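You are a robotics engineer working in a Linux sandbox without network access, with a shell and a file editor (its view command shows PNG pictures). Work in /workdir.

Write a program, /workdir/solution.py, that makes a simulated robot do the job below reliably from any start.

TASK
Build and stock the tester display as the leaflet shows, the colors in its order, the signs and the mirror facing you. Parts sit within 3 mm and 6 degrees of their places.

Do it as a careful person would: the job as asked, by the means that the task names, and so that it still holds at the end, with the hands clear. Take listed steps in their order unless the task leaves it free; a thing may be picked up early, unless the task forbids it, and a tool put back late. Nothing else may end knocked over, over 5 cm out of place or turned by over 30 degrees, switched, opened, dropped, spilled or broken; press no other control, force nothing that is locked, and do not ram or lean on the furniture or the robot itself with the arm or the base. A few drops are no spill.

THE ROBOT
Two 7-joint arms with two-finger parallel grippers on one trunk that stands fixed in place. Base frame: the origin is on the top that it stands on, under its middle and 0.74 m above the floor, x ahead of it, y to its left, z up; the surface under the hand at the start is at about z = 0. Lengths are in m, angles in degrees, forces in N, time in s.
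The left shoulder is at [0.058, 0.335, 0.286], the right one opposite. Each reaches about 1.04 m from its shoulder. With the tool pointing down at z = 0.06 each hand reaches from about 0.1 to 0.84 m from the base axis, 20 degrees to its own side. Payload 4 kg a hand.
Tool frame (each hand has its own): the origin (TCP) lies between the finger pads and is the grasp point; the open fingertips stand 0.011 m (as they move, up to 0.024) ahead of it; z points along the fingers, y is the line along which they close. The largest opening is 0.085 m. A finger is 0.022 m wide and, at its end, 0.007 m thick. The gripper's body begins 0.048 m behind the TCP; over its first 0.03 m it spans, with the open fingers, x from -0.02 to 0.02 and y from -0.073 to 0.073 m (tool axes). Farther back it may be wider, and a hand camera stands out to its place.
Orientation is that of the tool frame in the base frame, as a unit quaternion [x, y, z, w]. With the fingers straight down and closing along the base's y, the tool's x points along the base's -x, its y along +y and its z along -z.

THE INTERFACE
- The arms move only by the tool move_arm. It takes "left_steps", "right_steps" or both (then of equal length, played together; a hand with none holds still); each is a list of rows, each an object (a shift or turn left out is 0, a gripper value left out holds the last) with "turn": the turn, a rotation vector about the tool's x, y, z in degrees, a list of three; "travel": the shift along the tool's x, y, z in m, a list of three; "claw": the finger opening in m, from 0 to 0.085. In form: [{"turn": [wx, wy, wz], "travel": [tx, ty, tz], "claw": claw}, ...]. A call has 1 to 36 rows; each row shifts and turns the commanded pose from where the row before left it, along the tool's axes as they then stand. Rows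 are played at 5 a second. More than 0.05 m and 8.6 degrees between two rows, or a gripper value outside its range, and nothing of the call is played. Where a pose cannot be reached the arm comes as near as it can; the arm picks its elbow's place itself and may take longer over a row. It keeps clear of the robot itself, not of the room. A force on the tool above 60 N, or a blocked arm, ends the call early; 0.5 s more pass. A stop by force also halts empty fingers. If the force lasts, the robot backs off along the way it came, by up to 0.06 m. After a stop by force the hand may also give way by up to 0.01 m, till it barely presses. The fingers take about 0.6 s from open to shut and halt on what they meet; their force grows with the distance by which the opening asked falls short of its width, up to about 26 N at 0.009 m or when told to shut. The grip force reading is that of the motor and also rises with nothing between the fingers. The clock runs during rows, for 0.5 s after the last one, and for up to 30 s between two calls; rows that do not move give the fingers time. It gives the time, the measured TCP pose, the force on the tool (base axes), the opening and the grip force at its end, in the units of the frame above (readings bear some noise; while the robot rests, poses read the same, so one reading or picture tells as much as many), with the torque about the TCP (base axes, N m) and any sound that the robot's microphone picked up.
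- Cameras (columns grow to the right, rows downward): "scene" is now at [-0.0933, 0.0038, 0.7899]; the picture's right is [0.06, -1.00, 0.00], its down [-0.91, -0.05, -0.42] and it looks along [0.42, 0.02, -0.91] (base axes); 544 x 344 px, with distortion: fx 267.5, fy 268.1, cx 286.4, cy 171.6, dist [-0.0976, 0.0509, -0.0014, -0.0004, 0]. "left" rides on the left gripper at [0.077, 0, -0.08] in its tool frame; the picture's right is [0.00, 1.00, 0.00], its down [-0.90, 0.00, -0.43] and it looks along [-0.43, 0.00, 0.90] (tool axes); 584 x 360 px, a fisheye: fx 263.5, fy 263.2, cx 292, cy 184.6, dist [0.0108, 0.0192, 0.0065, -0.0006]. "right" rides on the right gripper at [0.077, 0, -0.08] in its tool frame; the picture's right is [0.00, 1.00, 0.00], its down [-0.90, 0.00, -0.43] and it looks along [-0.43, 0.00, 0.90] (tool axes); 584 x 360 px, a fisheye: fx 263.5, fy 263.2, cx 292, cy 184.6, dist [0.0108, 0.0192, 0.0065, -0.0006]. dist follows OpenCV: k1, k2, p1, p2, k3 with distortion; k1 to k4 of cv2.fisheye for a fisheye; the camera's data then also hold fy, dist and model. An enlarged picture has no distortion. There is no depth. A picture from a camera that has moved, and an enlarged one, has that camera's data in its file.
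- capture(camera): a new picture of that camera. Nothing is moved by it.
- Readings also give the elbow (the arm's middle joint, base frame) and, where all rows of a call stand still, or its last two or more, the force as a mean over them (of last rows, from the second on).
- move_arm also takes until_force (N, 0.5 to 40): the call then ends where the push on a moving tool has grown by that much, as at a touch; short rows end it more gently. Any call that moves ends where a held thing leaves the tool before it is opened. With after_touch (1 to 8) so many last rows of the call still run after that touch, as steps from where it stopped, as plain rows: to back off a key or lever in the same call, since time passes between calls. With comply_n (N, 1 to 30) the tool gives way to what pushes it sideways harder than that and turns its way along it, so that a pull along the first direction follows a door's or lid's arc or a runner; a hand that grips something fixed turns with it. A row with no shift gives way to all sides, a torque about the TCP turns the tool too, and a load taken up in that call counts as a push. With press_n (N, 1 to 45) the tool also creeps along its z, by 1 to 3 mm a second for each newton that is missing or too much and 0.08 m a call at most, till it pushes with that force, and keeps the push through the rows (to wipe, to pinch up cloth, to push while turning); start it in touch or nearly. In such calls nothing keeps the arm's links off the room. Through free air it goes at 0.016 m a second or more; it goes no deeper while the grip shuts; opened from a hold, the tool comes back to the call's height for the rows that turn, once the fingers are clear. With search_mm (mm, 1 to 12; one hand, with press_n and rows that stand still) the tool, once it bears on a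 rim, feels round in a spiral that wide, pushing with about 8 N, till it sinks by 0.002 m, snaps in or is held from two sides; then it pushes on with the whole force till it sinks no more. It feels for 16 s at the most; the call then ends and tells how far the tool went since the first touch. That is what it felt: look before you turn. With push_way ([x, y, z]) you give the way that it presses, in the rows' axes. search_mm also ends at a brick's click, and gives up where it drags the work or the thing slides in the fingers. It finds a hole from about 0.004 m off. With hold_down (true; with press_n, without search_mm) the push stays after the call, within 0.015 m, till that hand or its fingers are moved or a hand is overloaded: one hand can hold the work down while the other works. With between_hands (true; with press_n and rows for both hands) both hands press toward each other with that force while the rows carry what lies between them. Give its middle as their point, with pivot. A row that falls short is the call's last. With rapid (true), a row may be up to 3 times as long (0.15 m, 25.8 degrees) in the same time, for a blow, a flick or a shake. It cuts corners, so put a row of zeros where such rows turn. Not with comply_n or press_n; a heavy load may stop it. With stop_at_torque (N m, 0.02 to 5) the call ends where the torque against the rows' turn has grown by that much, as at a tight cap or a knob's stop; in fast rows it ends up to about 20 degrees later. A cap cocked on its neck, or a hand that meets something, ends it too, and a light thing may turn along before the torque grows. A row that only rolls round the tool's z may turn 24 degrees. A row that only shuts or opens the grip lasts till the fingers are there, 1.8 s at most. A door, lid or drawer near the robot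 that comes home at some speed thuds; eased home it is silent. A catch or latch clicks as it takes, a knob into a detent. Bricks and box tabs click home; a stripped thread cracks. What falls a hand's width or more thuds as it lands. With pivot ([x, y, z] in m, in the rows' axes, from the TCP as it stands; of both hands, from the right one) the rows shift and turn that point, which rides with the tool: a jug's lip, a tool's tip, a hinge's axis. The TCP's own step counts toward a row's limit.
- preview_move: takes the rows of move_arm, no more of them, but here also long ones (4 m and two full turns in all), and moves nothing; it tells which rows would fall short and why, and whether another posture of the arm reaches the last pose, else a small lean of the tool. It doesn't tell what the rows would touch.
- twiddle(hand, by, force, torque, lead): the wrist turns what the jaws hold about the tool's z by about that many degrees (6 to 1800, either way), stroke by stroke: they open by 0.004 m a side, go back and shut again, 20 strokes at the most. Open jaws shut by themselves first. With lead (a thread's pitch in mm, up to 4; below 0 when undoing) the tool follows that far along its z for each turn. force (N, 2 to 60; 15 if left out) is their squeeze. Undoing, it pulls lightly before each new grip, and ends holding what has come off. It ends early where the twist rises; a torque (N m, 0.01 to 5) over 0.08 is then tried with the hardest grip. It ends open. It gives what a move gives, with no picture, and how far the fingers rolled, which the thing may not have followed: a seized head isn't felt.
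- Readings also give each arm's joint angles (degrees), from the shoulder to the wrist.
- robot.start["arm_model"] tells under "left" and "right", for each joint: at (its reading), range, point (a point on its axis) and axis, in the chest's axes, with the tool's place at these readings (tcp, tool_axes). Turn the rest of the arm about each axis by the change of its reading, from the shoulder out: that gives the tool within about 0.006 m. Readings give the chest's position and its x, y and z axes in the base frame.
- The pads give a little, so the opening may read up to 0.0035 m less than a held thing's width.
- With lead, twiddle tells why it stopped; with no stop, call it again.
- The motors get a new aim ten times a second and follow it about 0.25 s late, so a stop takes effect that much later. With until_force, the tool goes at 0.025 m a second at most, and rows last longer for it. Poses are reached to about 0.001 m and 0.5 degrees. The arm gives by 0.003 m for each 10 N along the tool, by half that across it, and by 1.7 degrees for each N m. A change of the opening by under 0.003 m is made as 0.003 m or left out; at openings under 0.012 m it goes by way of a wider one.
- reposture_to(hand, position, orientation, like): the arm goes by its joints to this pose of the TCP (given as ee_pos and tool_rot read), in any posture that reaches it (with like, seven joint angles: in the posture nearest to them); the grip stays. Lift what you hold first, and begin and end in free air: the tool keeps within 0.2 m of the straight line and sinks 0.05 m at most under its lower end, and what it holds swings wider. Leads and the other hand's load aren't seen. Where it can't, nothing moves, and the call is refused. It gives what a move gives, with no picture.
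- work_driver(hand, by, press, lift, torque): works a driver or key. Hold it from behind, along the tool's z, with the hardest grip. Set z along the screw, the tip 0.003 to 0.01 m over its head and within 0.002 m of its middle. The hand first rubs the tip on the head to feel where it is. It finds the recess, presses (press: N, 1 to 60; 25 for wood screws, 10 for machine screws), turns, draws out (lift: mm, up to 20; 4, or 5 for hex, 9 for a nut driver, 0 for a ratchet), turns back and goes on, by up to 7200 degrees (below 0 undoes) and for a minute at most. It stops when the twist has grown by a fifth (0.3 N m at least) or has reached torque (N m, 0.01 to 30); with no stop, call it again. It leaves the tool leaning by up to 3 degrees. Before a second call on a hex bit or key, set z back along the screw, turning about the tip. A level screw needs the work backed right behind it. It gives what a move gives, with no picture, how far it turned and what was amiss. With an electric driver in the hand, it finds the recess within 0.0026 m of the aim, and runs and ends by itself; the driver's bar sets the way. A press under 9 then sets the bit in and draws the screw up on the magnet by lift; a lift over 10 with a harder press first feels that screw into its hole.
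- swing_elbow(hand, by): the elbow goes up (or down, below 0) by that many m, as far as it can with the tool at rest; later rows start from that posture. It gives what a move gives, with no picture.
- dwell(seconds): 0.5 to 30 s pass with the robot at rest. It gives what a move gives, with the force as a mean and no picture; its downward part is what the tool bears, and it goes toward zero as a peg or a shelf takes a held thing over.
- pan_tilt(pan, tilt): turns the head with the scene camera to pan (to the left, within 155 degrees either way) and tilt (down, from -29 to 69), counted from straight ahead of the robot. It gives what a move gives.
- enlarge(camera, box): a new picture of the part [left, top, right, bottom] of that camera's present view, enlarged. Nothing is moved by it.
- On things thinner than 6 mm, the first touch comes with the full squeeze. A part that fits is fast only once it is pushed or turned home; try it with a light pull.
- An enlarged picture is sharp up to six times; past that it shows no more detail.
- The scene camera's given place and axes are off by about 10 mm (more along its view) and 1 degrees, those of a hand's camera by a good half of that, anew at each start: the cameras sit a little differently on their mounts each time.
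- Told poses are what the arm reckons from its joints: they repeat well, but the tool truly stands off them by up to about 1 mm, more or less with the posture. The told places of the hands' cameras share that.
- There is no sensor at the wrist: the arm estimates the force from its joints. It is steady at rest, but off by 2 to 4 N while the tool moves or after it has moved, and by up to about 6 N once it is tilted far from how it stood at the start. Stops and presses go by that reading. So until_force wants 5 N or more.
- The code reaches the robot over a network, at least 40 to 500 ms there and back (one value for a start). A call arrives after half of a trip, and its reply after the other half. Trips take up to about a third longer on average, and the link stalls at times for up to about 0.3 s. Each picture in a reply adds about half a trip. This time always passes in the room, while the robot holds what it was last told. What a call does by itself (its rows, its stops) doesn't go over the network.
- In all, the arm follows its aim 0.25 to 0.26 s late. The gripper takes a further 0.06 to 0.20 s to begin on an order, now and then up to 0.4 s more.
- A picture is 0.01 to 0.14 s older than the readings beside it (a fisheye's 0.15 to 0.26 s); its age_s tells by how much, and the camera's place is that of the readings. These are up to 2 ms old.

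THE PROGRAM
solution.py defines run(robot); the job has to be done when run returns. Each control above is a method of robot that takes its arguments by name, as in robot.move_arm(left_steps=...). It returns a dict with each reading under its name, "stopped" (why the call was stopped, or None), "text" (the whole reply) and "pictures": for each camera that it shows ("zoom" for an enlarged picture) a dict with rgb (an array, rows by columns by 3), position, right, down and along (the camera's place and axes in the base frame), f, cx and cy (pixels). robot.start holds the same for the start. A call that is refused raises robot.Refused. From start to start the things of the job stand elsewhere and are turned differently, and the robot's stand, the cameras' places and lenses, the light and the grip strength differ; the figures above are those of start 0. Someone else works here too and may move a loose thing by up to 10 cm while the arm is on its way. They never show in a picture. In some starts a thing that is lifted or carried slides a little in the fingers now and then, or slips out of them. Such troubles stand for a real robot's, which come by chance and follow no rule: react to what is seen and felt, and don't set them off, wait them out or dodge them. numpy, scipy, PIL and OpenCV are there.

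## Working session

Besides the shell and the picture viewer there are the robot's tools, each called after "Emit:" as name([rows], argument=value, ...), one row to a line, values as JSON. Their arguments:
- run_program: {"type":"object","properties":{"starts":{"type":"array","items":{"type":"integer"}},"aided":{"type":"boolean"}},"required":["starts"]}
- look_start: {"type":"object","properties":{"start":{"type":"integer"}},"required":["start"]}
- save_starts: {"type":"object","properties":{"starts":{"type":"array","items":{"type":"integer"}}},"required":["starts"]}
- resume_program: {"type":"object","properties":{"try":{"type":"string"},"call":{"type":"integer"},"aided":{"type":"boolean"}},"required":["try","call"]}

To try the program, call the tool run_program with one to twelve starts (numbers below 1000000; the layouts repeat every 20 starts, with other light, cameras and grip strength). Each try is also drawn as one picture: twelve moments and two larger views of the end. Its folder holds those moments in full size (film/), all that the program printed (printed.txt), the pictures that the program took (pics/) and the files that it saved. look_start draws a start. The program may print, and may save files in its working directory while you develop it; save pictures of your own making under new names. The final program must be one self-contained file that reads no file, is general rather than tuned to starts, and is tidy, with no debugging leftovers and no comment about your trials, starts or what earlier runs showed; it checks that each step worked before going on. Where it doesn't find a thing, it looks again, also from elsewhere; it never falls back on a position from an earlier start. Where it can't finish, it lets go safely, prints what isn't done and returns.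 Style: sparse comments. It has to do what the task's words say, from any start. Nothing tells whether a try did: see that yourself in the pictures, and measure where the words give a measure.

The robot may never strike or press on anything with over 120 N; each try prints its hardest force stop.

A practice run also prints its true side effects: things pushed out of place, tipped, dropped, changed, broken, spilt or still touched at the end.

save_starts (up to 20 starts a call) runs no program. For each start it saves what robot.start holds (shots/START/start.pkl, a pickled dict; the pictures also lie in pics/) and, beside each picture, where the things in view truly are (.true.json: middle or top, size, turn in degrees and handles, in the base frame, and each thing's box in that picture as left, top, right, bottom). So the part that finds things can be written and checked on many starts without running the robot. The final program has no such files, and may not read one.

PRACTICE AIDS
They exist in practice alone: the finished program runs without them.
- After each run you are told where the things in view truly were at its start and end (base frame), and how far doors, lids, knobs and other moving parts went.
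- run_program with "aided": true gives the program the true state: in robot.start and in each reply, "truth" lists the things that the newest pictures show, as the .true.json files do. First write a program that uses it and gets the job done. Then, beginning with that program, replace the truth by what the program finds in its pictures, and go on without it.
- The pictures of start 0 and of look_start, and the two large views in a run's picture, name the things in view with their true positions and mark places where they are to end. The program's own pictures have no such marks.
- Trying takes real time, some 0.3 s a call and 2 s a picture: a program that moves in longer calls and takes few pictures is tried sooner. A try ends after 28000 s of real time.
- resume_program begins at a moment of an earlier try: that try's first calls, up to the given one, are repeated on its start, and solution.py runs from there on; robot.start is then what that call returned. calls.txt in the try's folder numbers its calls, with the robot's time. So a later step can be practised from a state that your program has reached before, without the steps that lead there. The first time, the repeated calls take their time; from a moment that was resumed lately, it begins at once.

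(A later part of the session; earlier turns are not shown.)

View /workdir/tmp/a.png

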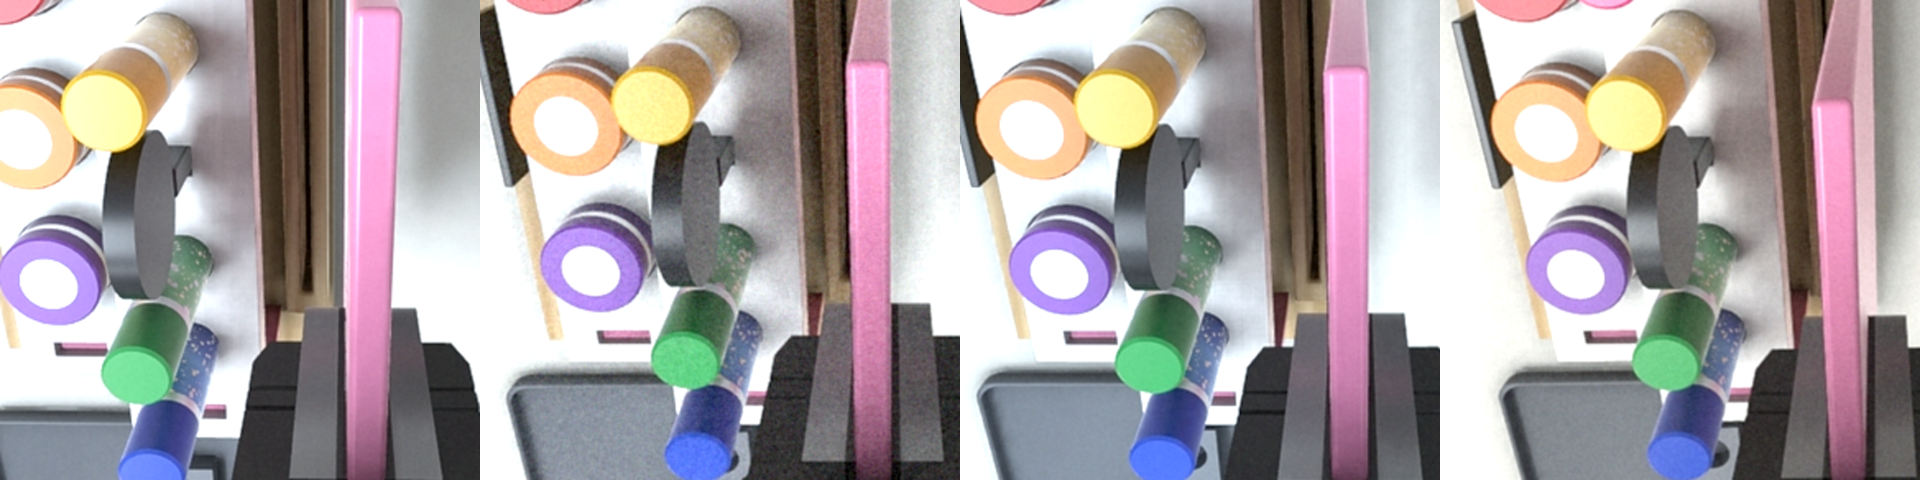

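```bash
cd /workdir && wc -l src/*.py && cat build.sh && cat src/a_geom.py src/b_parts.py
```

```text
  381 src/a_geom.py
  288 src/b_parts.py
  249 src/c_arm.py
  100 src/c_look.py
  520 src/d_job.py
   82 src/z_dev.py
 1620 total
#!/bin/sh
cd /workdir && cat src/a_geom.py src/b_parts.py src/c_arm.py src/c_look.py src/d_job.py $1 src/z_dev.py > solution.py && python -m pyflakes solution.py 2>/dev/null; python -c "import ast;ast.parse(open('/workdir/solution.py').read())"
"""Builds and stocks the tester display.

Parts are found by fitting their outlines to enlarged pictures. Each one is measured again
in the hand, set over its place, eased in under a force limit, and checked afterwards.
"""
import copy
import functools
import heapq
import itertools

import cv2
import numpy as np
from scipy.ndimage import gaussian_filter1d, map_coordinates
from scipy.optimize import least_squares
from scipy.spatial.transform import Rotation

MM = 0.001
DEG = np.pi / 180
X, Y, Z = np.eye(3)


# ---------------------------------------------------------------- poses (4 x 4)

def frame(position=(0, 0, 0), rotation=None):
    pose = np.eye(4)
    pose[:3, 3] = position
    if rotation is not None:
        pose[:3, :3] = rotation
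    return pose


def shift(x=0.0, y=0.0, z=0.0):
    return frame((x, y, z))


def turn(axis, degrees):
    return frame(rotation=Rotation.from_rotvec(np.multiply(axis, degrees * DEG)).as_matrix())


def nudge(six):
    return frame(six[:3], Rotation.from_rotvec(six[3:6]).as_matrix())


def offset_of(pose):
    return np.r_[pose[:3, 3], Rotation.from_matrix(pose[:3, :3]).as_rotvec()]


def inv(pose):
    return frame(-pose[:3, :3].T @ pose[:3, 3], pose[:3, :3].T)


def carry(pose, points):
    return np.asarray(points) @ pose[:3, :3].T + pose[:3, 3]


def unit(v):
    return v / (np.linalg.norm(v, axis=-1, keepdims=True) + 1e-12)


def heading(pose):
    return np.arctan2(pose[1, 0], pose[0, 0]) / DEG


def lean(pose):
    return np.arccos(np.clip(pose[2, 2], -1, 1)) / DEG


def level(pose):
    return frame(pose[:3, 3]) @ turn(Z, heading(pose))


def corners(low, high):
    return np.array(list(itertools.product(*zip(low, high))), float)


# ---------------------------------------------------------------- shapes

def rectangle(x0, x1, y0, y1):
    return np.array([[x0, y0], [x1, y0], [x1, y1], [x0, y1]], float)


def circle(radius, x=0.0, y=0.0, sides=48):
    a = np.arange(sides) * 2 * np.pi / sides
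    return np.c_[x + radius * np.cos(a), y + radius * np.sin(a)]


class Shape:
    """Convex solids, seen by their outline, and rims, seen as the border of a bright face."""

    def __init__(self, cue=None, spacing=2 * MM):
        self.cue, self.spacing = cue, spacing
        self.solids = []
        self.boxes = []
        self.edges = np.zeros((0, 14))   # point, tangent, two face normals, rounding, is a rim

    def _edge(self, a, b, first, second, rounding, rim):
        length = np.linalg.norm(b - a)
        count = max(1, int(length / self.spacing), min(4, int(length / MM)))
        points = a + np.outer((np.arange(count) + 0.5) / count, b - a)
        rest = np.tile(np.r_[unit(b - a), first, second, rounding, rim], (count, 1))
        self.edges = np.vstack([self.edges, np.c_[points, rest]])

    def prism(self, outline, low, high, pose=np.eye(4), rounding=0.0, drawn=True):
        """Adds a solid; outline, low and high are in mm."""
        outline, low, high, rounding = outline * MM, low * MM, high * MM, rounding * MM
        axis = pose[:3, 2]
        under, over = (carry(pose, np.c_[outline, np.full(len(outline), z)]) for z in (low, high))
        walls = unit(np.cross(np.roll(under, -1, 0) - under, axis))
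        normals = np.vstack([walls, -axis, axis])
        anchors = np.vstack([under, under[0], over[0]])
        self.solids.append(np.c_[normals, (normals * anchors).sum(1)])
        both = np.vstack([under, over])
        self.boxes.append((both.min(0), both.max(0)))
        if drawn:
            before = np.roll(walls, 1, 0)
            inset = rounding * (walls + before) / (1 + (walls * before).sum(1, keepdims=True))
            under, over = under - inset + rounding * axis, over - inset - rounding * axis
            for i in range(len(outline)):
                j = (i + 1) % len(outline)
                self._edge(under[i], under[j], walls[i], -axis, rounding, 0)
                self._edge(over[i], over[j], walls[i], axis, rounding, 0)
                self._edge(under[i], over[i], walls[i], before[i], rounding, 0)
        return self

    def box(self, x0, x1, y0, y1, z0, z1, **more):
        return self.prism(rectangle(x0, x1, y0, y1), z0, z1, **more)

    def rim(self, outline, z, hole=True, pose=np.eye(4)):
        points = carry(pose, np.c_[outline, np.full(len(outline), z)] * MM)
        axis = pose[:3, 2]
        for a, b in zip(points, np.roll(points, -1, 0)):
            outward = unit(np.cross(b - a, axis))
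            self._edge(a, b, axis, -outward if hole else outward, 0, 1)
        return self

    def band(self, outline, low, high):
        """Adds the borders of a stripe round a solid."""
        for z, inward in ((low, Z), (high, -Z)):
            points = np.c_[outline, np.full(len(outline), z)] * MM
            for a, b in zip(points, np.roll(points, -1, 0)):
                self._edge(a, b, unit(np.cross(b - a, Z)), inward, 0, 1)
        return self

    def only(self, chosen):
        """The same shape, seen only by some of its edge points."""
        less = copy.copy(self)
        less.edges = self.edges[chosen]
        return less

    def above(self, z):
        return self.only(self.edges[:, 2] >= z)

    def starkest(self, eye):
        """Leaves out the rims with a wall in view below them, whose foot could pass for the rim."""
        e = self.edges
        return self.only((e[:, 13] == 0) | ((e[:, 9:12] * unit(eye - e[:, :3])).sum(1) < 0.02))

    @property
    def hull(self):
        return np.vstack([corners(*box) for box in self.boxes])

    def skin(self):
        """Points all over the boxes around the solids."""
        clouds = []
        for low, high in self.boxes:
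            lines = [np.linspace(a, b, int((b - a) / (9 * MM)) + 2) for a, b in zip(low, high)]
            grid = np.array(list(itertools.product(*lines)))
            clouds.append(grid[((grid == low) | (grid == high)).any(1)])
        return np.vstack(clouds)

    def gap_to(self, points):
        return min(np.maximum(low - points, points - high).max(1).min(initial=1.0)
                   for low, high in self.boxes)

    def crossed(self, eye, points, reach):
        """Which rays from eye through points meet a solid before reach times their length."""
        rays = points - eye
        hit = np.zeros(len(points), bool)
        for planes in self.solids:
            slope = rays @ planes[:, :3].T
            slope[np.abs(slope) < 1e-12] = 1e-12
            t = (planes[:, 3] - planes[:, :3] @ eye) / slope
            enter = np.where(slope < 0, t, 0).max(1)
            leave = np.where(slope > 0, t, np.inf).min(1)
            hit |= (enter < leave) & (enter < reach)
        return hit

    def seen_from(self, eye):
        """Visible edge points with their tangents and the way out of the part."""
        e = self.edges
        rim = e[:, 13] > 0
        sight = unit(eye - e[:, :3])
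        first, second = (e[:, 6:9] * sight).sum(1), (e[:, 9:12] * sight).sum(1)
        keep = np.where(rim, first > 0.15, first * second < 0)
        e, rim, sight = e[keep], rim[keep], sight[keep]
        out = unit(np.cross(e[:, 3:6], sight))
        away = np.where(rim[:, None], e[:, 9:12], e[:, 6:9] + e[:, 9:12])
        out *= np.sign((out * away).sum(1))[:, None]
        points = e[:, :3] + out * e[:, 12:13]
        hidden = np.where(rim, self.crossed(eye, points, 0.995),
                          self.crossed(eye, points + out * 0.6 * MM, np.inf))
        return points[~hidden], e[~hidden, 3:6], out[~hidden]


# ---------------------------------------------------------------- pictures

class Picture:
    """One picture; told is the camera's pose as given, pose the corrected one."""

    def __init__(self, data, correction=np.eye(4), balance=1.0, blockers=()):
        self.data = data
        self.rgb = (data['rgb'] * balance).astype(np.float32)
        axes = np.c_[data['right'], data['down'], data['along']]
        self.told = frame(data['position'], Rotation.from_matrix(axes).as_matrix())
        self.pose = self.told @ correction
        self.blockers = list(blockers)
        self._cues = {}

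    def cue(self, rule):
        if rule not in self._cues:
            self._cues[rule] = rule(self.rgb).astype(np.float32)
        return self._cues[rule]

    def image_of(self, points):
        """Pixels of points given in the camera's frame."""
        d = self.data
        x, y, z = np.moveaxis(points, -1, 0)
        if d.get('model') == 'fisheye':
            r = np.hypot(x, y) + 1e-12
            angle = np.arctan2(r, z)
            scale = angle * np.polyval([*d['dist'][::-1], 1], np.minimum(angle, 1.6) ** 2) / r
            a, b = x * scale, y * scale
        else:
            z = np.maximum(z, 1e-4)
            a, b = x / z, y / z
            if d.get('model') == 'radial':
                k1, k2, p1, p2, k3 = d['dist']
                r2 = a * a + b * b
                scale = np.polyval([k3, k2, k1, 1], r2)
                a, b = (a * scale + 2 * p1 * a * b + p2 * (r2 + 2 * a * a),
                        b * scale + 2 * p2 * a * b + p1 * (r2 + 2 * b * b))
        return np.stack([d['f'] * a + d['cx'], d.get('fy', d['f']) * b + d['cy']], -1)

    def pixels(self, points):
        return self.image_of(carry(inv(self.pose), points))

    def inside(self, pixels, margin=0):
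        height, width = self.rgb.shape[:2]
        return ((pixels >= margin) & (pixels <= (width - 1 - margin, height - 1 - margin))).all(-1)

    def sample(self, image, pixels, order=1):
        return map_coordinates(image, [pixels[..., 1], pixels[..., 0]], order=order, mode='nearest')

    def outline(self, shape, seen_as, blockers=()):
        """Edge points of a shape posed as seen_as in the camera, their pixels and normals."""
        eye = inv(seen_as)[:3, 3]
        points, tangents, out = shape.seen_from(eye)
        in_camera = carry(seen_as, points)
        keep = in_camera[:, 2] > 0.01
        for other, pose in [*self.blockers, *blockers]:
            to_other = inv(pose) @ self.pose
            keep &= ~other.crossed(to_other[:3, 3], carry(to_other, in_camera), 0.995)
        points, tangents, out = points[keep], tangents[keep], out[keep]
        at, ahead, beside = (self.image_of(carry(seen_as, points + d * 1e-4))
                             for d in (0, tangents, out))
        along = unit(ahead - at)
        normals = np.c_[-along[:, 1], along[:, 0]]
        normals *= np.sign((normals * (beside - at)).sum(1))[:, None]
        clear = np.linalg.norm(ahead - at, axis=1) > 0.04 * np.linalg.norm(beside - at, axis=1)
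        return points[clear], at[clear], normals[clear]

    def find_edges(self, shape, seen_as, reach, blockers=()):
        """For each edge point, the clearest fall of the shape's cue within reach pixels."""
        points, at, normals = self.outline(shape, seen_as, blockers)
        keep = self.inside(at, 5)
        points, at, normals = points[keep], at[keep], normals[keep]
        if not len(points):
            return points, at, normals, np.zeros(0)
        steps = np.arange(-reach - 3, reach + 3.01, 0.5)
        line = at[:, None] + steps[None, :, None] * normals[:, None]
        along = np.c_[-normals[:, 1], normals[:, 0]][:, None]
        cue = self.cue(shape.cue)
        profile = np.mean([self.sample(cue, line + k * along) for k in (-2, -1, 0, 1, 2)], 0)
        fall = -2 * gaussian_filter1d(profile, 1.8, axis=1, order=1, mode='nearest')
        middle = fall[:, 1:-1]
        peak = (middle >= fall[:, :-2]) & (middle > fall[:, 2:]) & (np.abs(steps[1:-1]) <= reach)
        merit = np.where(peak, middle * np.exp(-0.5 * (steps[1:-1] / reach) ** 2), 0)
        best = merit.argmax(1) + 1
        rows = np.arange(len(points))
        left, top, right = (fall[rows, best + k] for k in (-1, 0, 1))
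        fine = np.clip((left - right) / np.minimum(left - 2 * top + right, -1e-9) / 2, -0.5, 0.5)
        found = at + (steps[best] + 0.5 * fine)[:, None] * normals
        return points, found, normals, np.where(merit.max(1) > 0, top, 0)


# ---------------------------------------------------------------- fitting

EDGE_FLOOR = 1.5


def fit(terms, spread, reaches):
    """Finds the parameters that lay shapes on their edges in the pictures.

    A term is (picture, shape, parameters -> the shape's pose in that camera, what may hide it);
    spread is how far each parameter may lie from zero. Gives them and the share of the edges met.
    """
    spread = np.asarray(spread, float)
    x = np.zeros(len(spread))
    share = 0.0
    for reach in reaches:
        matches = [picture.find_edges(shape, posed(x), reach, blockers)
                   for picture, shape, posed, blockers in terms]

        def misses(values):
            return [((picture.image_of(carry(posed(values), points)) - found) * normals).sum(1)
                    for (picture, _, posed, _), (points, found, normals, _) in zip(terms, matches)]

        strength = np.concatenate([m[3] for m in matches])
        trust = np.clip(strength / EDGE_FLOOR - 0.7, 0, 1)
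        miss = np.concatenate(misses(x))
        slopes = np.stack([(np.concatenate(misses(x + step)) - miss) / 1e-3
                           for step in np.diag(spread * 1e-3)], 1)
        step = np.zeros(len(x))
        for width in np.geomspace(reach, max(reach / 6, 0.5), 6):
            weight = 0.5 * trust / (1 + ((miss + slopes @ step) / width) ** 2) ** 2
            normal = slopes.T @ (slopes * weight[:, None]) + np.eye(len(x))
            step = -np.linalg.solve(normal, slopes.T @ (weight * miss) + x / spread)
        x = x + step * spread
        met = (np.abs(np.concatenate(misses(x))) < 1.2) & (strength > EDGE_FLOOR)
        share = float(met.sum() / max(len(met), 30))
    return x, share


def patch(span, step):
    """Level offsets that cover a square."""
    line = np.arange(-span, span + step / 2, step)
    return np.array([(dx, dy, 0) for dx in line for dy in line])


def spun(pose, angles):
    return [frame(pose[:3, 3]) @ turn(Z, a) @ frame(rotation=pose[:3, :3]) for a in angles]


def sweep(picture, shape, poses, offsets, step, blockers=(), allowed=None, crop=False):
    """The pose, moved by one of the offsets, that best suits the picture, and a score up to 1."""
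    to_camera = inv(picture.pose)
    middle = carry(to_camera @ poses[0], shape.hull.mean(0))
    blur = max(1.0, 0.6 * step * picture.data['f'] / max(middle[2], 0.05))
    rise_y, rise_x = np.gradient(cv2.GaussianBlur(picture.cue(shape.cue), (0, 0), blur) * blur)

    def scores(points, normals, offsets):
        at = picture.pixels(points + offsets[:, None])
        inside = picture.inside(at)
        col, row = np.moveaxis(np.rint(at * inside[..., None]).astype(int), -1, 0)
        gx, gy = rise_x[row, col], rise_y[row, col]
        size = np.hypot(gx, gy) + 1e-6
        agreement = np.maximum(-(gx * normals[:, 0] + gy * normals[:, 1]) / size, 0)
        return (inside * agreement ** 4 * size / (size + EDGE_FLOOR)).mean(1)

    best = (0.0, poses[0])
    for pose in poses:
        left = offsets if allowed is None else offsets[allowed(pose, offsets)]
        cells = np.rint(left / 0.1).astype(int)
        for cell in np.unique(cells, axis=0):
            tried = left[(cells == cell).all(1)]
            there = frame(tried.mean(0)) @ pose
            points, at, normals = picture.outline(shape, to_camera @ there, blockers)
            if crop:
                points, normals = points[picture.inside(at)], normals[picture.inside(at)]
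            if len(points) < 12:
                continue
            for count, kept in ((32, 60), (160, 1)):
                some = np.linspace(0, len(points) - 1, min(len(points), count)).astype(int)
                score = scores(carry(pose, points[some]), normals[some], tried)
                tried = tried[np.argsort(-score)[:kept]]
            if score.max() > best[0]:
                best = (float(score.max()), frame(tried[0]) @ pose)
    return best[1], best[0]


# ---------------------------------------------------------------- colours

def bright(rgb):
    return rgb.mean(2)


def dark(rgb):
    return -16 * np.sqrt(rgb.mean(2) + 4)


def warm(rgb):
    return rgb[..., 0] - rgb[..., 2]


def magenta(rgb):
    return rgb[..., 0] / 2 + rgb[..., 2] / 2 - rgb[..., 1]


def palest(rgb):
    return rgb.min(2)


def tint(hue):
    """A cue that is high on this hue and low on grey and on wood."""
    def way(h):
        return unit(np.cos((h - np.array([0, 120, 240])) * DEG))
    weights = unit(way(hue) - 0.6 * max(0, way(hue) @ way(WOOD_HUE)) * way(WOOD_HUE))
    return lambda rgb: rgb @ weights


def hsv(rgb):
    return cv2.cvtColor(np.float32(rgb) / 255, cv2.COLOR_RGB2HSV)


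def hue_gap(a, b):
    return np.abs((np.subtract(a, b) + 180) % 360 - 180)


def coloured(hue, leeway, least, most=1.0):
    def mask(rgb):
        h, s, v = np.moveaxis(hsv(cv2.blur(rgb, (3, 3))), -1, 0)
        return (hue_gap(h, hue) < leeway) & (s > least) & (s <= most) & (v > 0.1)
    return mask


def whitish(rgb):
    _, s, v = np.moveaxis(hsv(cv2.blur(rgb, (3, 3))), -1, 0)
    return (s < 0.15) & (v > 0.6 * np.percentile(v, 90))


def blackish(rgb):
    v = cv2.blur(rgb, (3, 3)).max(2)
    return v < 0.45 * np.percentile(v, 95)


def white_balance(rgb):
    pixels = rgb.reshape(-1, 3).astype(float) + 1
    pixels = pixels[(np.ptp(pixels, axis=1) < 0.3 * pixels.max(1)) & (pixels.max(1) < 250)]
    grey = np.median(pixels[pixels.sum(1) >= np.percentile(pixels.sum(1), 60)], 0)
    return grey.mean() / grey


# ---------------------------------------------------------------- the kit
# Each part's frame has its origin under its middle and, in the display, the plinth's axes:
# x to the back, y to the left, z up. Shapes are in mm.

WOOD_HUE, PANEL_HUE = 35, 328
TRAY_FLOOR = 4 * MM
TESTER_WELLS = (74, 38, -38, -74)
POT_WELLS = (60, 0, -60)
STEP_X, SIDE_Y = 29, 105


def fingertip(opening):
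    """How far the fingertips stand ahead of the TCP."""
    swing = np.arcsin(opening / 0.1143 - 0.103)
    return 0.024 + 0.05715 * (np.cos(swing) - np.cos(0.103))


class Part:
    """A part, its seat in the plinth's frame, and where it was last seen."""

    hand = 'right'                  # the hand that is tried first
    stands_on = ('plinth',)
    play = 0.5 * MM                 # clearance on each side in its seat
    sunk = 0.0                      # how deep it stands in its holder on the tray
    headings = range(-30, 31, 3)    # how it may be turned as it waits
    spins = (0,)                    # turns about its z that leave it the same
    wobble = (0.3, 0.3, 1.5)        # how far it may be off its expected turn, in degrees
    slack = (4, 0.3, 4, 0.3, 4, 0.3)   # how it may lie in the fingers, in mm and degrees
    yaws, rolls = (0, 180), (0,)    # ways to take it; at yaw 0 the fingers close along y
    tips = (0, 10, -10, 20, -20, 30, -30, 45, -45)
    mask = None                     # its colour
    marks = np.zeros((0, 3))        # points on it that have this colour
    extra = ()                      # further shapes that mark it
    aside = (0, 0)                  # where it is held while the hand looks at its seat
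    details = ()                    # spots on it that need a closer look
    guides = ()                     # shapes on its carrier to go by where it hides the others
    stands_free = False             # whether it may be set down without a holder

    def __init__(self, name, x, y, z):
        self.name = name
        self.seat = shift(x * MM, y * MM, z * MM)
        self.pose = None
        self.home = None            # where it was taken from
        self.fitted = False
        self.barred = []            # places of the wrist from which it could not be taken

    @property
    def shapes(self):
        return (self.shape, *self.extra)

    @property
    def middle(self):
        return (self.shape.hull.min(0) + self.shape.hull.max(0)) / 2

    def landmarks(self, eye):
        """The shapes to measure it by, from this point in the base frame."""
        return self.shapes

    @property
    def showing(self):
        """The shapes that show while it stands in a holder, the most telling one first."""
        return (self.shape.above(self.sunk), *self.extra)

    def grips(self):
        """Poses of a hand on the part, each with how awkward it is. The pads bear at touch,
        and their tips reach past it; a positive tip leans the hand away from its camera."""
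        back = fingertip(self.width) - self.past
        for (rank, yaw), roll, tip in itertools.product(enumerate(self.yaws), self.rolls, self.tips):
            pose = frame(self.touch) @ turn(Z, yaw) @ turn(X, roll) @ turn(Y, 180 + tip) @ shift(z=-back)
            yield rank + abs(roll) / 10 + max(tip / 10, -tip / 7), pose


class Plinth(Part):
    shape = Shape(warm, 4 * MM).box(-80, 80, -130, 130, 0, 22).box(60, 78, -91, 91, 10, 48)
    slots = (Shape(bright).box(60, 78, -91, 91, 10, 47.5, drawn=False)
             .rim(rectangle(-40.5, 40.5, SIDE_Y - 3.5, SIDE_Y + 3.5), 22)
             .rim(rectangle(-40.5, 40.5, -SIDE_Y - 3.5, -SIDE_Y + 3.5), 22)
             .rim(rectangle(-70.4, -65.6, -35.5, 35.5), 22)
             .rim(rectangle(66.5, 71.5, -80.3, 80.3), 48))
    edge = (Shape(warm, 1.5 * MM).box(-80, 80, -130, 130, 0, 21.6, rounding=1)
            .box(60, 78, -91, 91, 10, 48, drawn=False))
    mask = staticmethod(coloured(WOOD_HUE, 12, 0.22, 0.65))
    marks = np.array([(x, y, 22) for x in (-50, 0, 40) for y in (-80, 0, 80)]) * MM

    def landmarks(self, eye):
        return (self.slots.starkest(carry(inv(self.pose), eye)),)


class Side(Part):
    hand = 'left'
    sunk = 15 * MM
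    width, room, depth = 55 * MM, 14 * MM, 14 * MM
    touch, past, yaws = (28.5 * MM, 0, 60 * MM), 10 * MM, (90, -90)
    slack = (3, 0.4, 3, 0.3, 3, 1)
    feet = np.array([(-40, 0, 0), (40, 0, 0)]) * MM
    mask = staticmethod(coloured(PANEL_HUE, 16, 0.3, 0.75))
    marks = np.array([(15, 0, 40), (45, 0, 40), (28, 0, 65), (-29, 0, 30), (-48, 0, 25)]) * MM
    shape = (Shape(magenta, 1.5 * MM)
             .box(-56, 4, -3, 3, 14, 32, rounding=0.4).box(1, 56, -3, 3, 14, 72, rounding=0.4)
             .box(-40, -18, -3, 3, 27, 44, rounding=1).box(18, 40, -3, 3, 67, 84, rounding=1)
             .box(-40, 40, -3, 3, 0, 17, rounding=0.5))


class Tier(Part):
    hand = 'left'
    stands_on = ('left side', 'right side')
    headings = range(-120, -59, 2)
    spins = (0, 180)
    play = 0.8 * MM
    width, room, depth = 52 * MM, 14 * MM, 12 * MM
    touch, past, yaws = (0, 0, 10 * MM), 7 * MM, (90, -90)
    slack = (4, 0.5, 3, 0.7, 4, 0.3)
    feet = np.array([(0, -SIDE_Y, 0), (0, SIDE_Y, 0)]) * MM
    mask = staticmethod(whitish)
    marks = np.array([(x, y, 16) for x in (-21, 21) for y in (-92, -30, 30, 92)]) * MM

    def __init__(self, name, x, z, wells):
        super().__init__(name, x, 0, z)
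        self.shape = Shape(bright, 1.5 * MM).box(-26, 26, -118, 118, 0, 15.9, drawn=False)
        self.shape.rim(rectangle(-25.9, 25.9, -117.9, 117.9), 16, hole=False)
        for outline in [rectangle(-11.8, 11.8, y - 3.8, y + 3.8) for y in (-SIDE_Y, SIDE_Y)] + wells:
            self.shape.rim(outline, 16)


class Mirror(Part):
    stands_on = ('tester tier',)
    sunk = 22 * MM
    width, room, depth = 48 * MM, 20 * MM, 12 * MM
    touch, past = (0, 0, 54 * MM), 15 * MM
    yaws, rolls, tips = (0,), (0, 15, -15, 25, -25, 35, -35), (0, 10, -10)
    slack = (3, 0.4, 3, 4, 4, 3)
    feet = np.array([(0, -5, 0), (0, 5, 0)]) * MM
    face = shift(z=54 * MM) @ turn(Y, -90)
    shape = (Shape(dark, 1 * MM).prism(circle(24), -4, 4, face, rounding=0.3)
             .box(-5, 5, -5, 5, 0, 32, rounding=0.3))
    extra = (Shape(dark, 1 * MM).rim(circle(23.9), 4, False, face).rim(circle(21.55), 4, True, face),)


class Round(Part):
    headings = (0,)
    spins = tuple(range(0, 360, 15))
    wobble = (0.3, 0.3, 0.01)
    stands_free = True
    feet = np.zeros((1, 3))

    def paint(self, hue):
        self.hue, self.mask = hue, coloured(hue, 12, 0.45)
        self.outline = circle(self.width / 2 / MM - 0.03, sides=64)
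        self.shape = Shape(tint(hue), 1 * MM).prism(self.outline, self.taper, self.height, rounding=self.rounding)


class Tester(Round):
    stands_on = ('tester tier',)
    sunk = 16 * MM
    width, room, depth = 20 * MM, 18 * MM, 12 * MM
    touch, past, yaws = (0, 0, 66 * MM), 14 * MM, (-90, 90, 0, 180)
    taper, height, rounding = 2.5, 78, 1.0
    slack = (4, 0.3, 4, 0.4, 4, 0.01)
    marks = np.array([(0, 0, 62), (0, 0, 69), (0, 0, 76)]) * MM

    def paint(self, hue):
        super().paint(hue)
        self.shape.band(self.outline, 51.4, 55.3)


class Pot(Round):
    stands_on = ('pot tier',)
    play = 0.6 * MM
    width, room, depth = 40 * MM, 22 * MM, 12 * MM
    touch, past, yaws = (0, 0, 25 * MM), 8 * MM, (0, 15, -15, 180, 30, -30)
    tips = (*Part.tips, 5, -5, 15, -15, 25, -25, 37, -37, 60, -60)
    taper, height, rounding = 0, 32, 1.6
    slack = (4, 0.3, 4, 0.7, 4, 0.01)
    marks = np.c_[circle(15.5, sides=6), np.full(6, 32)] * MM
    extra = (Shape(palest, 1 * MM).rim(circle(11), 32, hole=False),)


class SmallSign(Part):
    sunk = 12 * MM
    width, room, depth = 70 * MM, 14 * MM, 14 * MM
    touch, past, yaws = (-3 * MM, 0, 32 * MM), 10 * MM, (0,)
    slack = (3, 0.4, 3, 1, 4, 3)
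    feet = np.array([(0, -35, 0), (0, 35, 0)]) * MM
    shape = Shape(dark, 1.5 * MM).box(-1.9, 1.9, -34.6, 34.6, 0.2, 41.8, rounding=0.4)
    face = frame((-2 * MM, 0, 0), np.c_[-Y, Z, -X])
    letter_t = np.array([(-27.2, 33.85), (-27.2, 32.25), (-24.05, 32.25), (-24.05, 23.85),
                         (-22, 23.85), (-22, 32.25), (-18.8, 32.25), (-18.8, 33.85)])
    letter_e = np.array([(18.2, 33.85), (18.2, 23.85), (26.2, 23.85), (26.2, 25.45), (20.3, 25.45),
                         (20.3, 28.1), (25.5, 28.1), (25.5, 29.75), (20.3, 29.75), (20.3, 32.25),
                         (25.9, 32.25), (25.9, 33.85)])
    extra = (Shape(bright, 0.7 * MM).box(-1.9, 2, -35, 35, 0, 42, drawn=False)
             .rim(letter_t, 0, False, face).rim(letter_e, 0, False, face),)

    @property
    def showing(self):
        return super().showing[::-1]


class Header(Part):
    sunk = 48 * MM
    width, room, depth = 4 * MM, 20 * MM, 40 * MM
    touch, past, yaws = (0, 20 * MM, 190 * MM), 18 * MM, (-90,)
    tips = (-10, 0, 10)
    wobble = (0.2, 0.2, 1.5)
    slack = (0.3, 0.4, 2, 0.3, 2, 0.3)
    guides = (Plinth.edge,)
    aside = (18 * MM, 0)
    details = (corners((0, 60, 0), (0, 90, 80)) * MM,)
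    feet = np.array([(0, -80, 0), (0, 80, 0)]) * MM
    mask = staticmethod(coloured(PANEL_HUE, 22, 0.15))
    marks = np.array([(0, y, z) for y in (-60, 0, 60) for z in (65, 95)]) * MM
    shape = Shape(magenta, 3 * MM).box(-2, 2, -80, 80, 0, 210, rounding=0.4)


def kit():
    """The parts in the leaflet's order."""
    tester_wells = [circle(10.55, 0, y) for y in TESTER_WELLS] + [rectangle(-5.5, 5.5, -5.5, 5.5)]
    return [Side('left side', 0, SIDE_Y, 8), Side('right side', 0, -SIDE_Y, 8),
            Tier('pot tier', -STEP_X, 40, [circle(20.6, 0, y) for y in POT_WELLS]),
            Tier('tester tier', STEP_X, 80, tester_wells),
            Mirror('mirror', STEP_X, 0, 84),
            *[Tester(f'tester {i + 1}', STEP_X, y, 84) for i, y in enumerate(TESTER_WELLS)][::-1],
            *[Pot(f'pot {i + 1}', -STEP_X, y, 44) for i, y in enumerate(POT_WELLS)],
            SmallSign('small sign', -68, 0, 8), Header('header sign', 69, 0, 8)]
```

```bash
cd /workdir && cat src/c_arm.py
```

```text
# ---------------------------------------------------------------- the robot

class Trouble(Exception):
    """A step didn't work."""


class Dropped(Trouble):
    """What was held has left the fingers."""


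@functools.lru_cache(maxsize=None)
def gripper(opening_mm):
    half, tip = opening_mm / 2, fingertip(opening_mm * MM) / MM
    hand = Shape()
    for inner, outer, depth, z0, z1 in ((half, half + 8, 11.5, tip - 38, tip),
                                        (half + 6, half + 14, 11.5, tip - 38, tip - 10),
                                        (half + 2, half + 32, 19, -48, tip - 38)):
        hand.box(-depth, depth, inner, outer, z0, z1, drawn=False)
        hand.box(-depth, depth, -outer, -inner, z0, z1, drawn=False)
    span = 64 + opening_mm * 9 / 85
    return hand.box(-20, 20, -span, span, -90, -48, drawn=False)


WRIST = (Shape().box(-38, 38, -42, 42, -150, -78, drawn=False)
         .box(-46, 46, -46, 46, -350, -140, drawn=False)
         .box(0, 100, -22, 22, -125, -66, drawn=False)
         .box(0, 85, -50, 50, -200, -140, drawn=False))
BODY = np.vstack([Shape().box(-100, 75, -30, 30, 70, 100).box(-100, 15, -30, 30, 100, 450).skin]
                 + [np.c_[circle(radius, x, y), np.full(48, z)] * MM
                    for x, y, radius, low, high in ((0, 0, 55, 0, 80),
                                                    (58, 335, 52, 0, 220), (58, 335, 88, 220, 450),
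                                                    (58, -335, 52, 0, 220), (58, -335, 88, 220, 450))
                    for z in range(low, high + 1, 10)])
SHOULDER = np.array([0.058, 0.335, 0.286])
UPPER_ARM, FOREARM, WRIST_BACK = 0.421, 0.314, 0.31
ELBOW_OUT = 30 * DEG
JOINT_LIMITS = np.array([168, 120, 168, 144, 168, 112, 168])
AIM_STEP = np.r_[[1 * MM] * 3, [0.5 * DEG] * 3]   # the arm's aim moves by whole such steps


def wrist_of(tool):
    return tool[:3, 3] - WRIST_BACK * tool[:3, 2]


def between(start, end, share):
    twist = Rotation.from_matrix(start[:3, :3].T @ end[:3, :3]).as_rotvec()
    return frame(start[:3, 3] + share * (end[:3, 3] - start[:3, 3]),
                 start[:3, :3] @ Rotation.from_rotvec(share * twist).as_matrix())


def trace(poses, pace, twist=8.0):
    """Poses along straight lines through the given ones, pace and twist apart at most."""
    path = [poses[0]]
    for start, end in zip(poses, poses[1:]):
        step = offset_of(inv(start) @ end)
        count = int(np.ceil(max(np.linalg.norm(step[:3]) / pace,
                                np.linalg.norm(step[3:]) / DEG / twist, 1e-6)))
        path += [between(start, end, (i + 1) / count) for i in range(count)]
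    return path


def as_rows(path):
    steps = [offset_of(inv(a) @ b) for a, b in zip(path, path[1:])]
    return [{'travel': s[:3].tolist(), 'turn': (s[3:] / DEG).tolist()} for s in steps]


class Link:
    """The robot and its latest readings."""

    def __init__(self, robot):
        self.robot, self.now = robot, dict(robot.start)

    def call(self, control, **arguments):
        try:
            reply = getattr(self.robot, control)(**arguments)
        except self.robot.Refused as refusal:
            raise Trouble(f'{control} was refused: {refusal}') from None
        self.now.update(reply)
        return reply


class Camera:
    def __init__(self, link, name):
        self.link, self.name = link, name
        self.lens = link.robot.start['pictures'][name]
        self.balance = white_balance(self.lens['rgb'])
        self.correction = np.eye(4)

    def told_pose(self):
        return Picture(self.lens).told

    def in_the_way(self, told):
        return []

    def picture(self, data):
        picture = Picture(data, self.correction, self.balance)
        picture.blockers = self.in_the_way(picture.told)
        return picture

    def capture(self):
        return self.picture(self.link.call('capture', camera=self.name)['pictures'][self.name])

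    def look(self, points, margin=4 * MM):
        """An enlarged picture of these points."""
        wide = Picture(self.lens)
        wide.pose = self.told_pose() @ self.correction
        around = (np.asarray(points)[:, None] + margin * np.vstack([np.eye(3), -np.eye(3)]))
        at = wide.pixels(around.reshape(-1, 3))
        size = np.array(wide.rgb.shape[1::-1]) - 1
        low, high = np.clip(at.min(0), 0, size), np.clip(at.max(0), 0, size)
        half = np.maximum((high - low) / 2, size / 12)
        middle = np.clip((low + high) / 2, half, size - half)
        box = np.rint(np.r_[middle - half, middle + half]).astype(int).tolist()
        return self.picture(self.link.call('enlarge', camera=self.name, box=box)['pictures']['zoom'])


class Hand(Camera):
    def __init__(self, link, name):
        super().__init__(link, name)
        self.side = 1 if name == 'left' else -1
        self.mounts = [inv(self.pose) @ Picture(self.lens).told]
        self.held = None        # the part in the fingers
        self.hold = None        # its pose in the tool's frame

    def reading(self, what):
        return np.array(self.link.now[f'{self.name}_{what}'])

    @property
    def pose(self):
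        return frame(self.reading('ee_pos'), Rotation.from_quat(self.reading('tool_rot')).as_matrix())

    @property
    def opening(self):
        return float(np.clip(self.reading('grip_width'), 0, 0.085))

    @property
    def mount(self):
        first = self.mounts[0]
        return first @ nudge(np.median([offset_of(inv(first) @ m) for m in self.mounts], 0))

    def told_pose(self):
        return self.pose @ self.mount

    def picture(self, data):
        self.mounts.append(inv(self.pose) @ Picture(data).told)
        return super().picture(data)

    def tool_at(self, picture):
        return picture.told @ inv(self.mount)

    def in_the_way(self, told):
        return [(gripper(round(self.opening / MM)), told @ inv(self.mount))]

    def posture(self, pose):
        """The joint angles at a pose with the elbow up and somewhat out."""
        x, z, tcp = pose[:3, [0, 2, 3]].T * (1, self.side, 1)
        wrist = tcp - WRIST_BACK * z - SHOULDER
        span, line = np.linalg.norm(wrist), unit(wrist)
        along = np.clip((UPPER_ARM ** 2 - FOREARM ** 2 + span ** 2) / (2 * span * UPPER_ARM), -1, 1)
        up = unit(Z - line[2] * line)
        out = np.cos(ELBOW_OUT) * up + np.sin(ELBOW_OUT) * np.cross(up, line)
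        upper = along * line + np.sqrt(1 - along ** 2) * out
        links = np.array([Z, upper, unit(wrist - UPPER_ARM * upper), z])
        hinges = np.vstack([Y, unit(np.cross(links[:-1], links[1:])), np.cross(x, z)])
        joints = np.zeros(7)
        joints[1::2] = np.arccos(np.clip((links[:-1] * links[1:]).sum(1), -1, 1))
        joints[0::2] = np.arctan2((np.cross(hinges[:-1], hinges[1:]) * links).sum(1),
                                  (hinges[:-1] * hinges[1:]).sum(1))
        return joints * (-1, 1, 1, 1, 1, 1, 1) / DEG

    def strain(self, pose):
        """How near a pose brings the arm to its limits; infinite beyond them."""
        joints = self.posture(pose)
        ahead, out, _ = wrist_of(pose) * (1, self.side, 1)
        past_the_trunk = out < -0.25 or (out < 0 and ahead < 0.1)
        if (np.abs(joints) > JOINT_LIMITS).any() or joints[3] < 20 or past_the_trunk:
            return np.inf
        elbow, wrist, roll = joints[[3, 5, 6]]
        return np.maximum(0, [(35 - elbow) / 10, 2 * (elbow - 141.5), (25 - wrist) / 10, (abs(roll) - 120) / 12]).sum()

    @property
    def awry(self):
        return np.abs(self.reading('joint angles') - self.posture(self.pose)).max() > 40

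    def across(self, start, goal):
        """Poses from start to goal that turn the way round which the wrist allows."""
        shares = np.linspace(0, 1, 9)
        short = [between(start, goal, share) for share in shares]
        roll = np.array([self.posture(pose)[6] for pose in short])
        unwind = self.side * (np.unwrap(roll, period=360)[-1] - roll[-1])
        return [spun(pose, [unwind * share])[0] for pose, share in zip(short, shares)]

    def reaches(self, *poses):
        rows = as_rows(trace([self.pose, *poses], 0.3, 60))
        reply = self.link.call('preview_move', **{f'{self.name}_steps': rows})
        if 'fall short' in reply['text']: note('  preview', len(rows), reply['text'])
        return 'fall short' not in reply['text']

    def play(self, rows, **options):
        """Plays rows; gives why they were stopped, if they were."""
        for first in range(0, len(rows), 36):
            reply = self.link.call('move_arm', **{f'{self.name}_steps': rows[first:first + 36]}, **options)
            if self.held and self.opening < self.held.width - 3.5 * MM:
                raise Dropped(f'the {self.held.name} left the fingers')
            if reply['stopped'] or 'leant on' in reply['text']:
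                return reply['stopped'] or 'it leant on something'
        return None

    def move(self, *poses, pace=None, claw=None, **options):
        pace = pace or (0.025 if self.held else 0.045)
        rows = as_rows(trace([self.pose, *poses], pace, 6 if self.held else 8)) + [{}, {}]
        if claw is not None:
            rows[0]['claw'] = claw
        return self.play(rows, **options)

    def go(self, *poses, **options):
        """Moves through free air and makes sure that it arrived."""
        for _ in range(3):
            stopped = self.move(*poses, **options)
            miss = offset_of(inv(self.pose) @ poses[-1])
            off = np.linalg.norm(miss[:3]), np.linalg.norm(miss[3:])
            if stopped or off[0] > 0.01 or off[1] > 3 * DEG:
                break
            if off[0] < 1.8 * MM and off[1] < 1 * DEG:
                return
            poses = poses[-1:]
        raise Trouble(f'the {self.name} hand fell short ({stopped or "out of reach"})')

    def step(self, steps, **options):
        """Moves by whole aim steps along and about the base's axes."""
        delta, pose = np.multiply(steps, AIM_STEP), self.pose
        goal = frame(pose[:3, 3]) @ nudge(delta) @ frame(rotation=pose[:3, :3])
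        return self.play(as_rows(trace([pose, goal], 2 * MM, 2)) + [{}], **options)

    def reposture(self, pose):
        """Goes to a pose by the joints, if the arm finds a way."""
        try:
            self.link.call('reposture_to', hand=self.name, position=pose[:3, 3].tolist(),
                           orientation=Rotation.from_matrix(pose[:3, :3]).as_quat().tolist(),
                           like=self.posture(pose).tolist())
        except Trouble:
            note('  reposture refused')
            return False
        return True

    def claw(self, opening):
        self.play([{'claw': float(np.clip(opening, 0, 0.085))}, {}, {}])
```

```bash
cd /workdir && cat src/c_look.py
```

```text
# ---------------------------------------------------------------- finding things

def spread(*values):
    """Three lengths in mm and three angles in degrees."""
    return np.array(values) * np.r_[[MM] * 3, [DEG] * 3]


def settle_together(picture, members, pivot, sigma, reaches):
    """The move that lays (shape, pose, what may hide it) members on their edges, and the share
    of these that were met. sigma is how far they may be off, in the axes of pivot."""
    to_camera = inv(picture.pose) @ pivot
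    terms = [(picture, shape, lambda x, local=inv(pivot) @ pose: to_camera @ nudge(x) @ local, blockers)
             for shape, pose, blockers in members]
    x, share = fit(terms, sigma, reaches)
    return pivot @ nudge(x) @ inv(pivot), share


def settle(picture, shapes, pose, sigma, blockers=(), pivot=None, reaches=(12, 6, 3, 2)):
    """Refines one thing's pose."""
    move, share = settle_together(picture, [(shape, pose, blockers) for shape in shapes],
                                  frame(pose[:3, 3]) if pivot is None else pivot, sigma, reaches)
    return move @ pose, share


def on_colour(picture, rule, marks, taken=()):
    """A test for sweep: the marks lie on the right colour, and off the things already known."""
    def allowed(pose, offsets):
        good = np.ones(len(offsets), bool)
        if rule is not None:
            at = picture.pixels(carry(pose, marks) + offsets[:, None])
            good = (picture.sample(picture.cue(rule), at, 0) * picture.inside(at)).mean(1) > 0.75
        for shape, place in taken:
            low, high = shape.hull.min(0), shape.hull.max(0)
            local = carry(inv(place), carry(pose, marks.mean(0)) + offsets)
            good &= ~((local > low - 4 * MM) & (local < high + 4 * MM)).all(1)
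        return good
    return allowed


def spot(picture, part, around, span, known):
    """Where in the picture the part stands upright, and how well it fits there."""
    shape = part.shape.above(part.sunk)
    marks = part.marks if part.mask else shape.hull.mean(0)[None]
    pose, score = sweep(picture, shape, spun(shift(*around[:2], TRAY_FLOOR), part.headings),
                        patch(span, 2.5 * MM), 2.5 * MM, (), on_colour(picture, part.mask, marks, known))
    if score < 0.25:
        return pose, 0.0, score
    turning = 3 if len(part.headings) > 1 else 0.01
    return *settle(picture, part.showing, pose, spread(4, 4, 1, 0.2, 0.2, turning), known, reaches=(4, 3, 2)), score


def in_fingers(picture, part, tool, hold):
    """The pose of a held part, which may have slid down, and the share of its edges met."""
    def fitted(pose):
        def off_the_pads(shape):
            x, y, z = carry(inv(tool) @ pose, shape.edges[:, :3]).T
            return shape.only((np.abs(x) > 15 * MM) | (np.abs(y) < part.width / 2 - 2 * MM)
                              | (z > fingertip(part.width) + 5 * MM))
        shapes = [off_the_pads(shape) for shape in part.shapes]
        return settle(picture, shapes, pose, spread(*part.slack), pivot=tool)

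    tries = [fitted(shift(z=-drop * MM) @ tool @ hold) for drop in (0, 2, 4, 6, 8, 10, 13)]
    best = max(tries, key=lambda found: found[1])
    return tries[0] if tries[0][1] > best[1] - 0.02 else best


def read_leaflet(picture):
    """The hues of the testers and of the pots, each from left to right, in the view from above."""
    h, s, v = np.moveaxis(hsv(cv2.GaussianBlur(picture.rgb, (0, 0), 0.7)), -1, 0)
    paper = cv2.dilate(cv2.blur(v, (5, 5)), np.ones((41, 41)))
    ink = np.uint8((s > 0.25) | (v < 0.6 * paper))
    ink = cv2.morphologyEx(ink, cv2.MORPH_CLOSE, np.ones((3, 3)))
    board = np.float32([(80, 130), (-80, 130), (-80, -130), (80, -130)])
    spots = [circle(4, STEP_X, y, 8) for y in TESTER_WELLS]
    spots += [circle(15, -STEP_X, y, 8) for y in POT_WELLS]
    blanks = np.array([(x, y) for x in (-47, -11, 11, 47) for y in (-90, -30, 30, 90)]
                      + [(-STEP_X, y) for y in POT_WELLS])
    for contour in cv2.findContours(ink, cv2.RETR_LIST, cv2.CHAIN_APPROX_SIMPLE)[0]:
        if cv2.contourArea(contour) < 1500:
            continue
        outline = cv2.convexHull(contour)
        quad = np.float32(cv2.approxPolyDP(outline, 0.03 * cv2.arcLength(outline, True), True))[:, 0]
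        if len(quad) != 4:
            continue
        if cv2.contourArea(quad, True) > 0:
            quad = quad[::-1]
        for first in range(4):
            turned = np.roll(quad, -first, 0)
            mapping = cv2.getPerspectiveTransform(board, turned)

            def colours(points, mapping=mapping):
                at = cv2.perspectiveTransform(np.float32(points)[None], mapping)[0]
                return np.stack([picture.sample(picture.rgb[..., k], at) for k in range(3)], -1)
            dots = hsv(np.array([np.median(colours(points), 0) for points in spots])[None])[0]
            white = hsv(colours(blanks)[None])[0, :, 1] < 0.2
            if dots[:, 1].min() > 0.35 and white.mean() > 0.85:
                return dots[:, 0].tolist()
    return None
```

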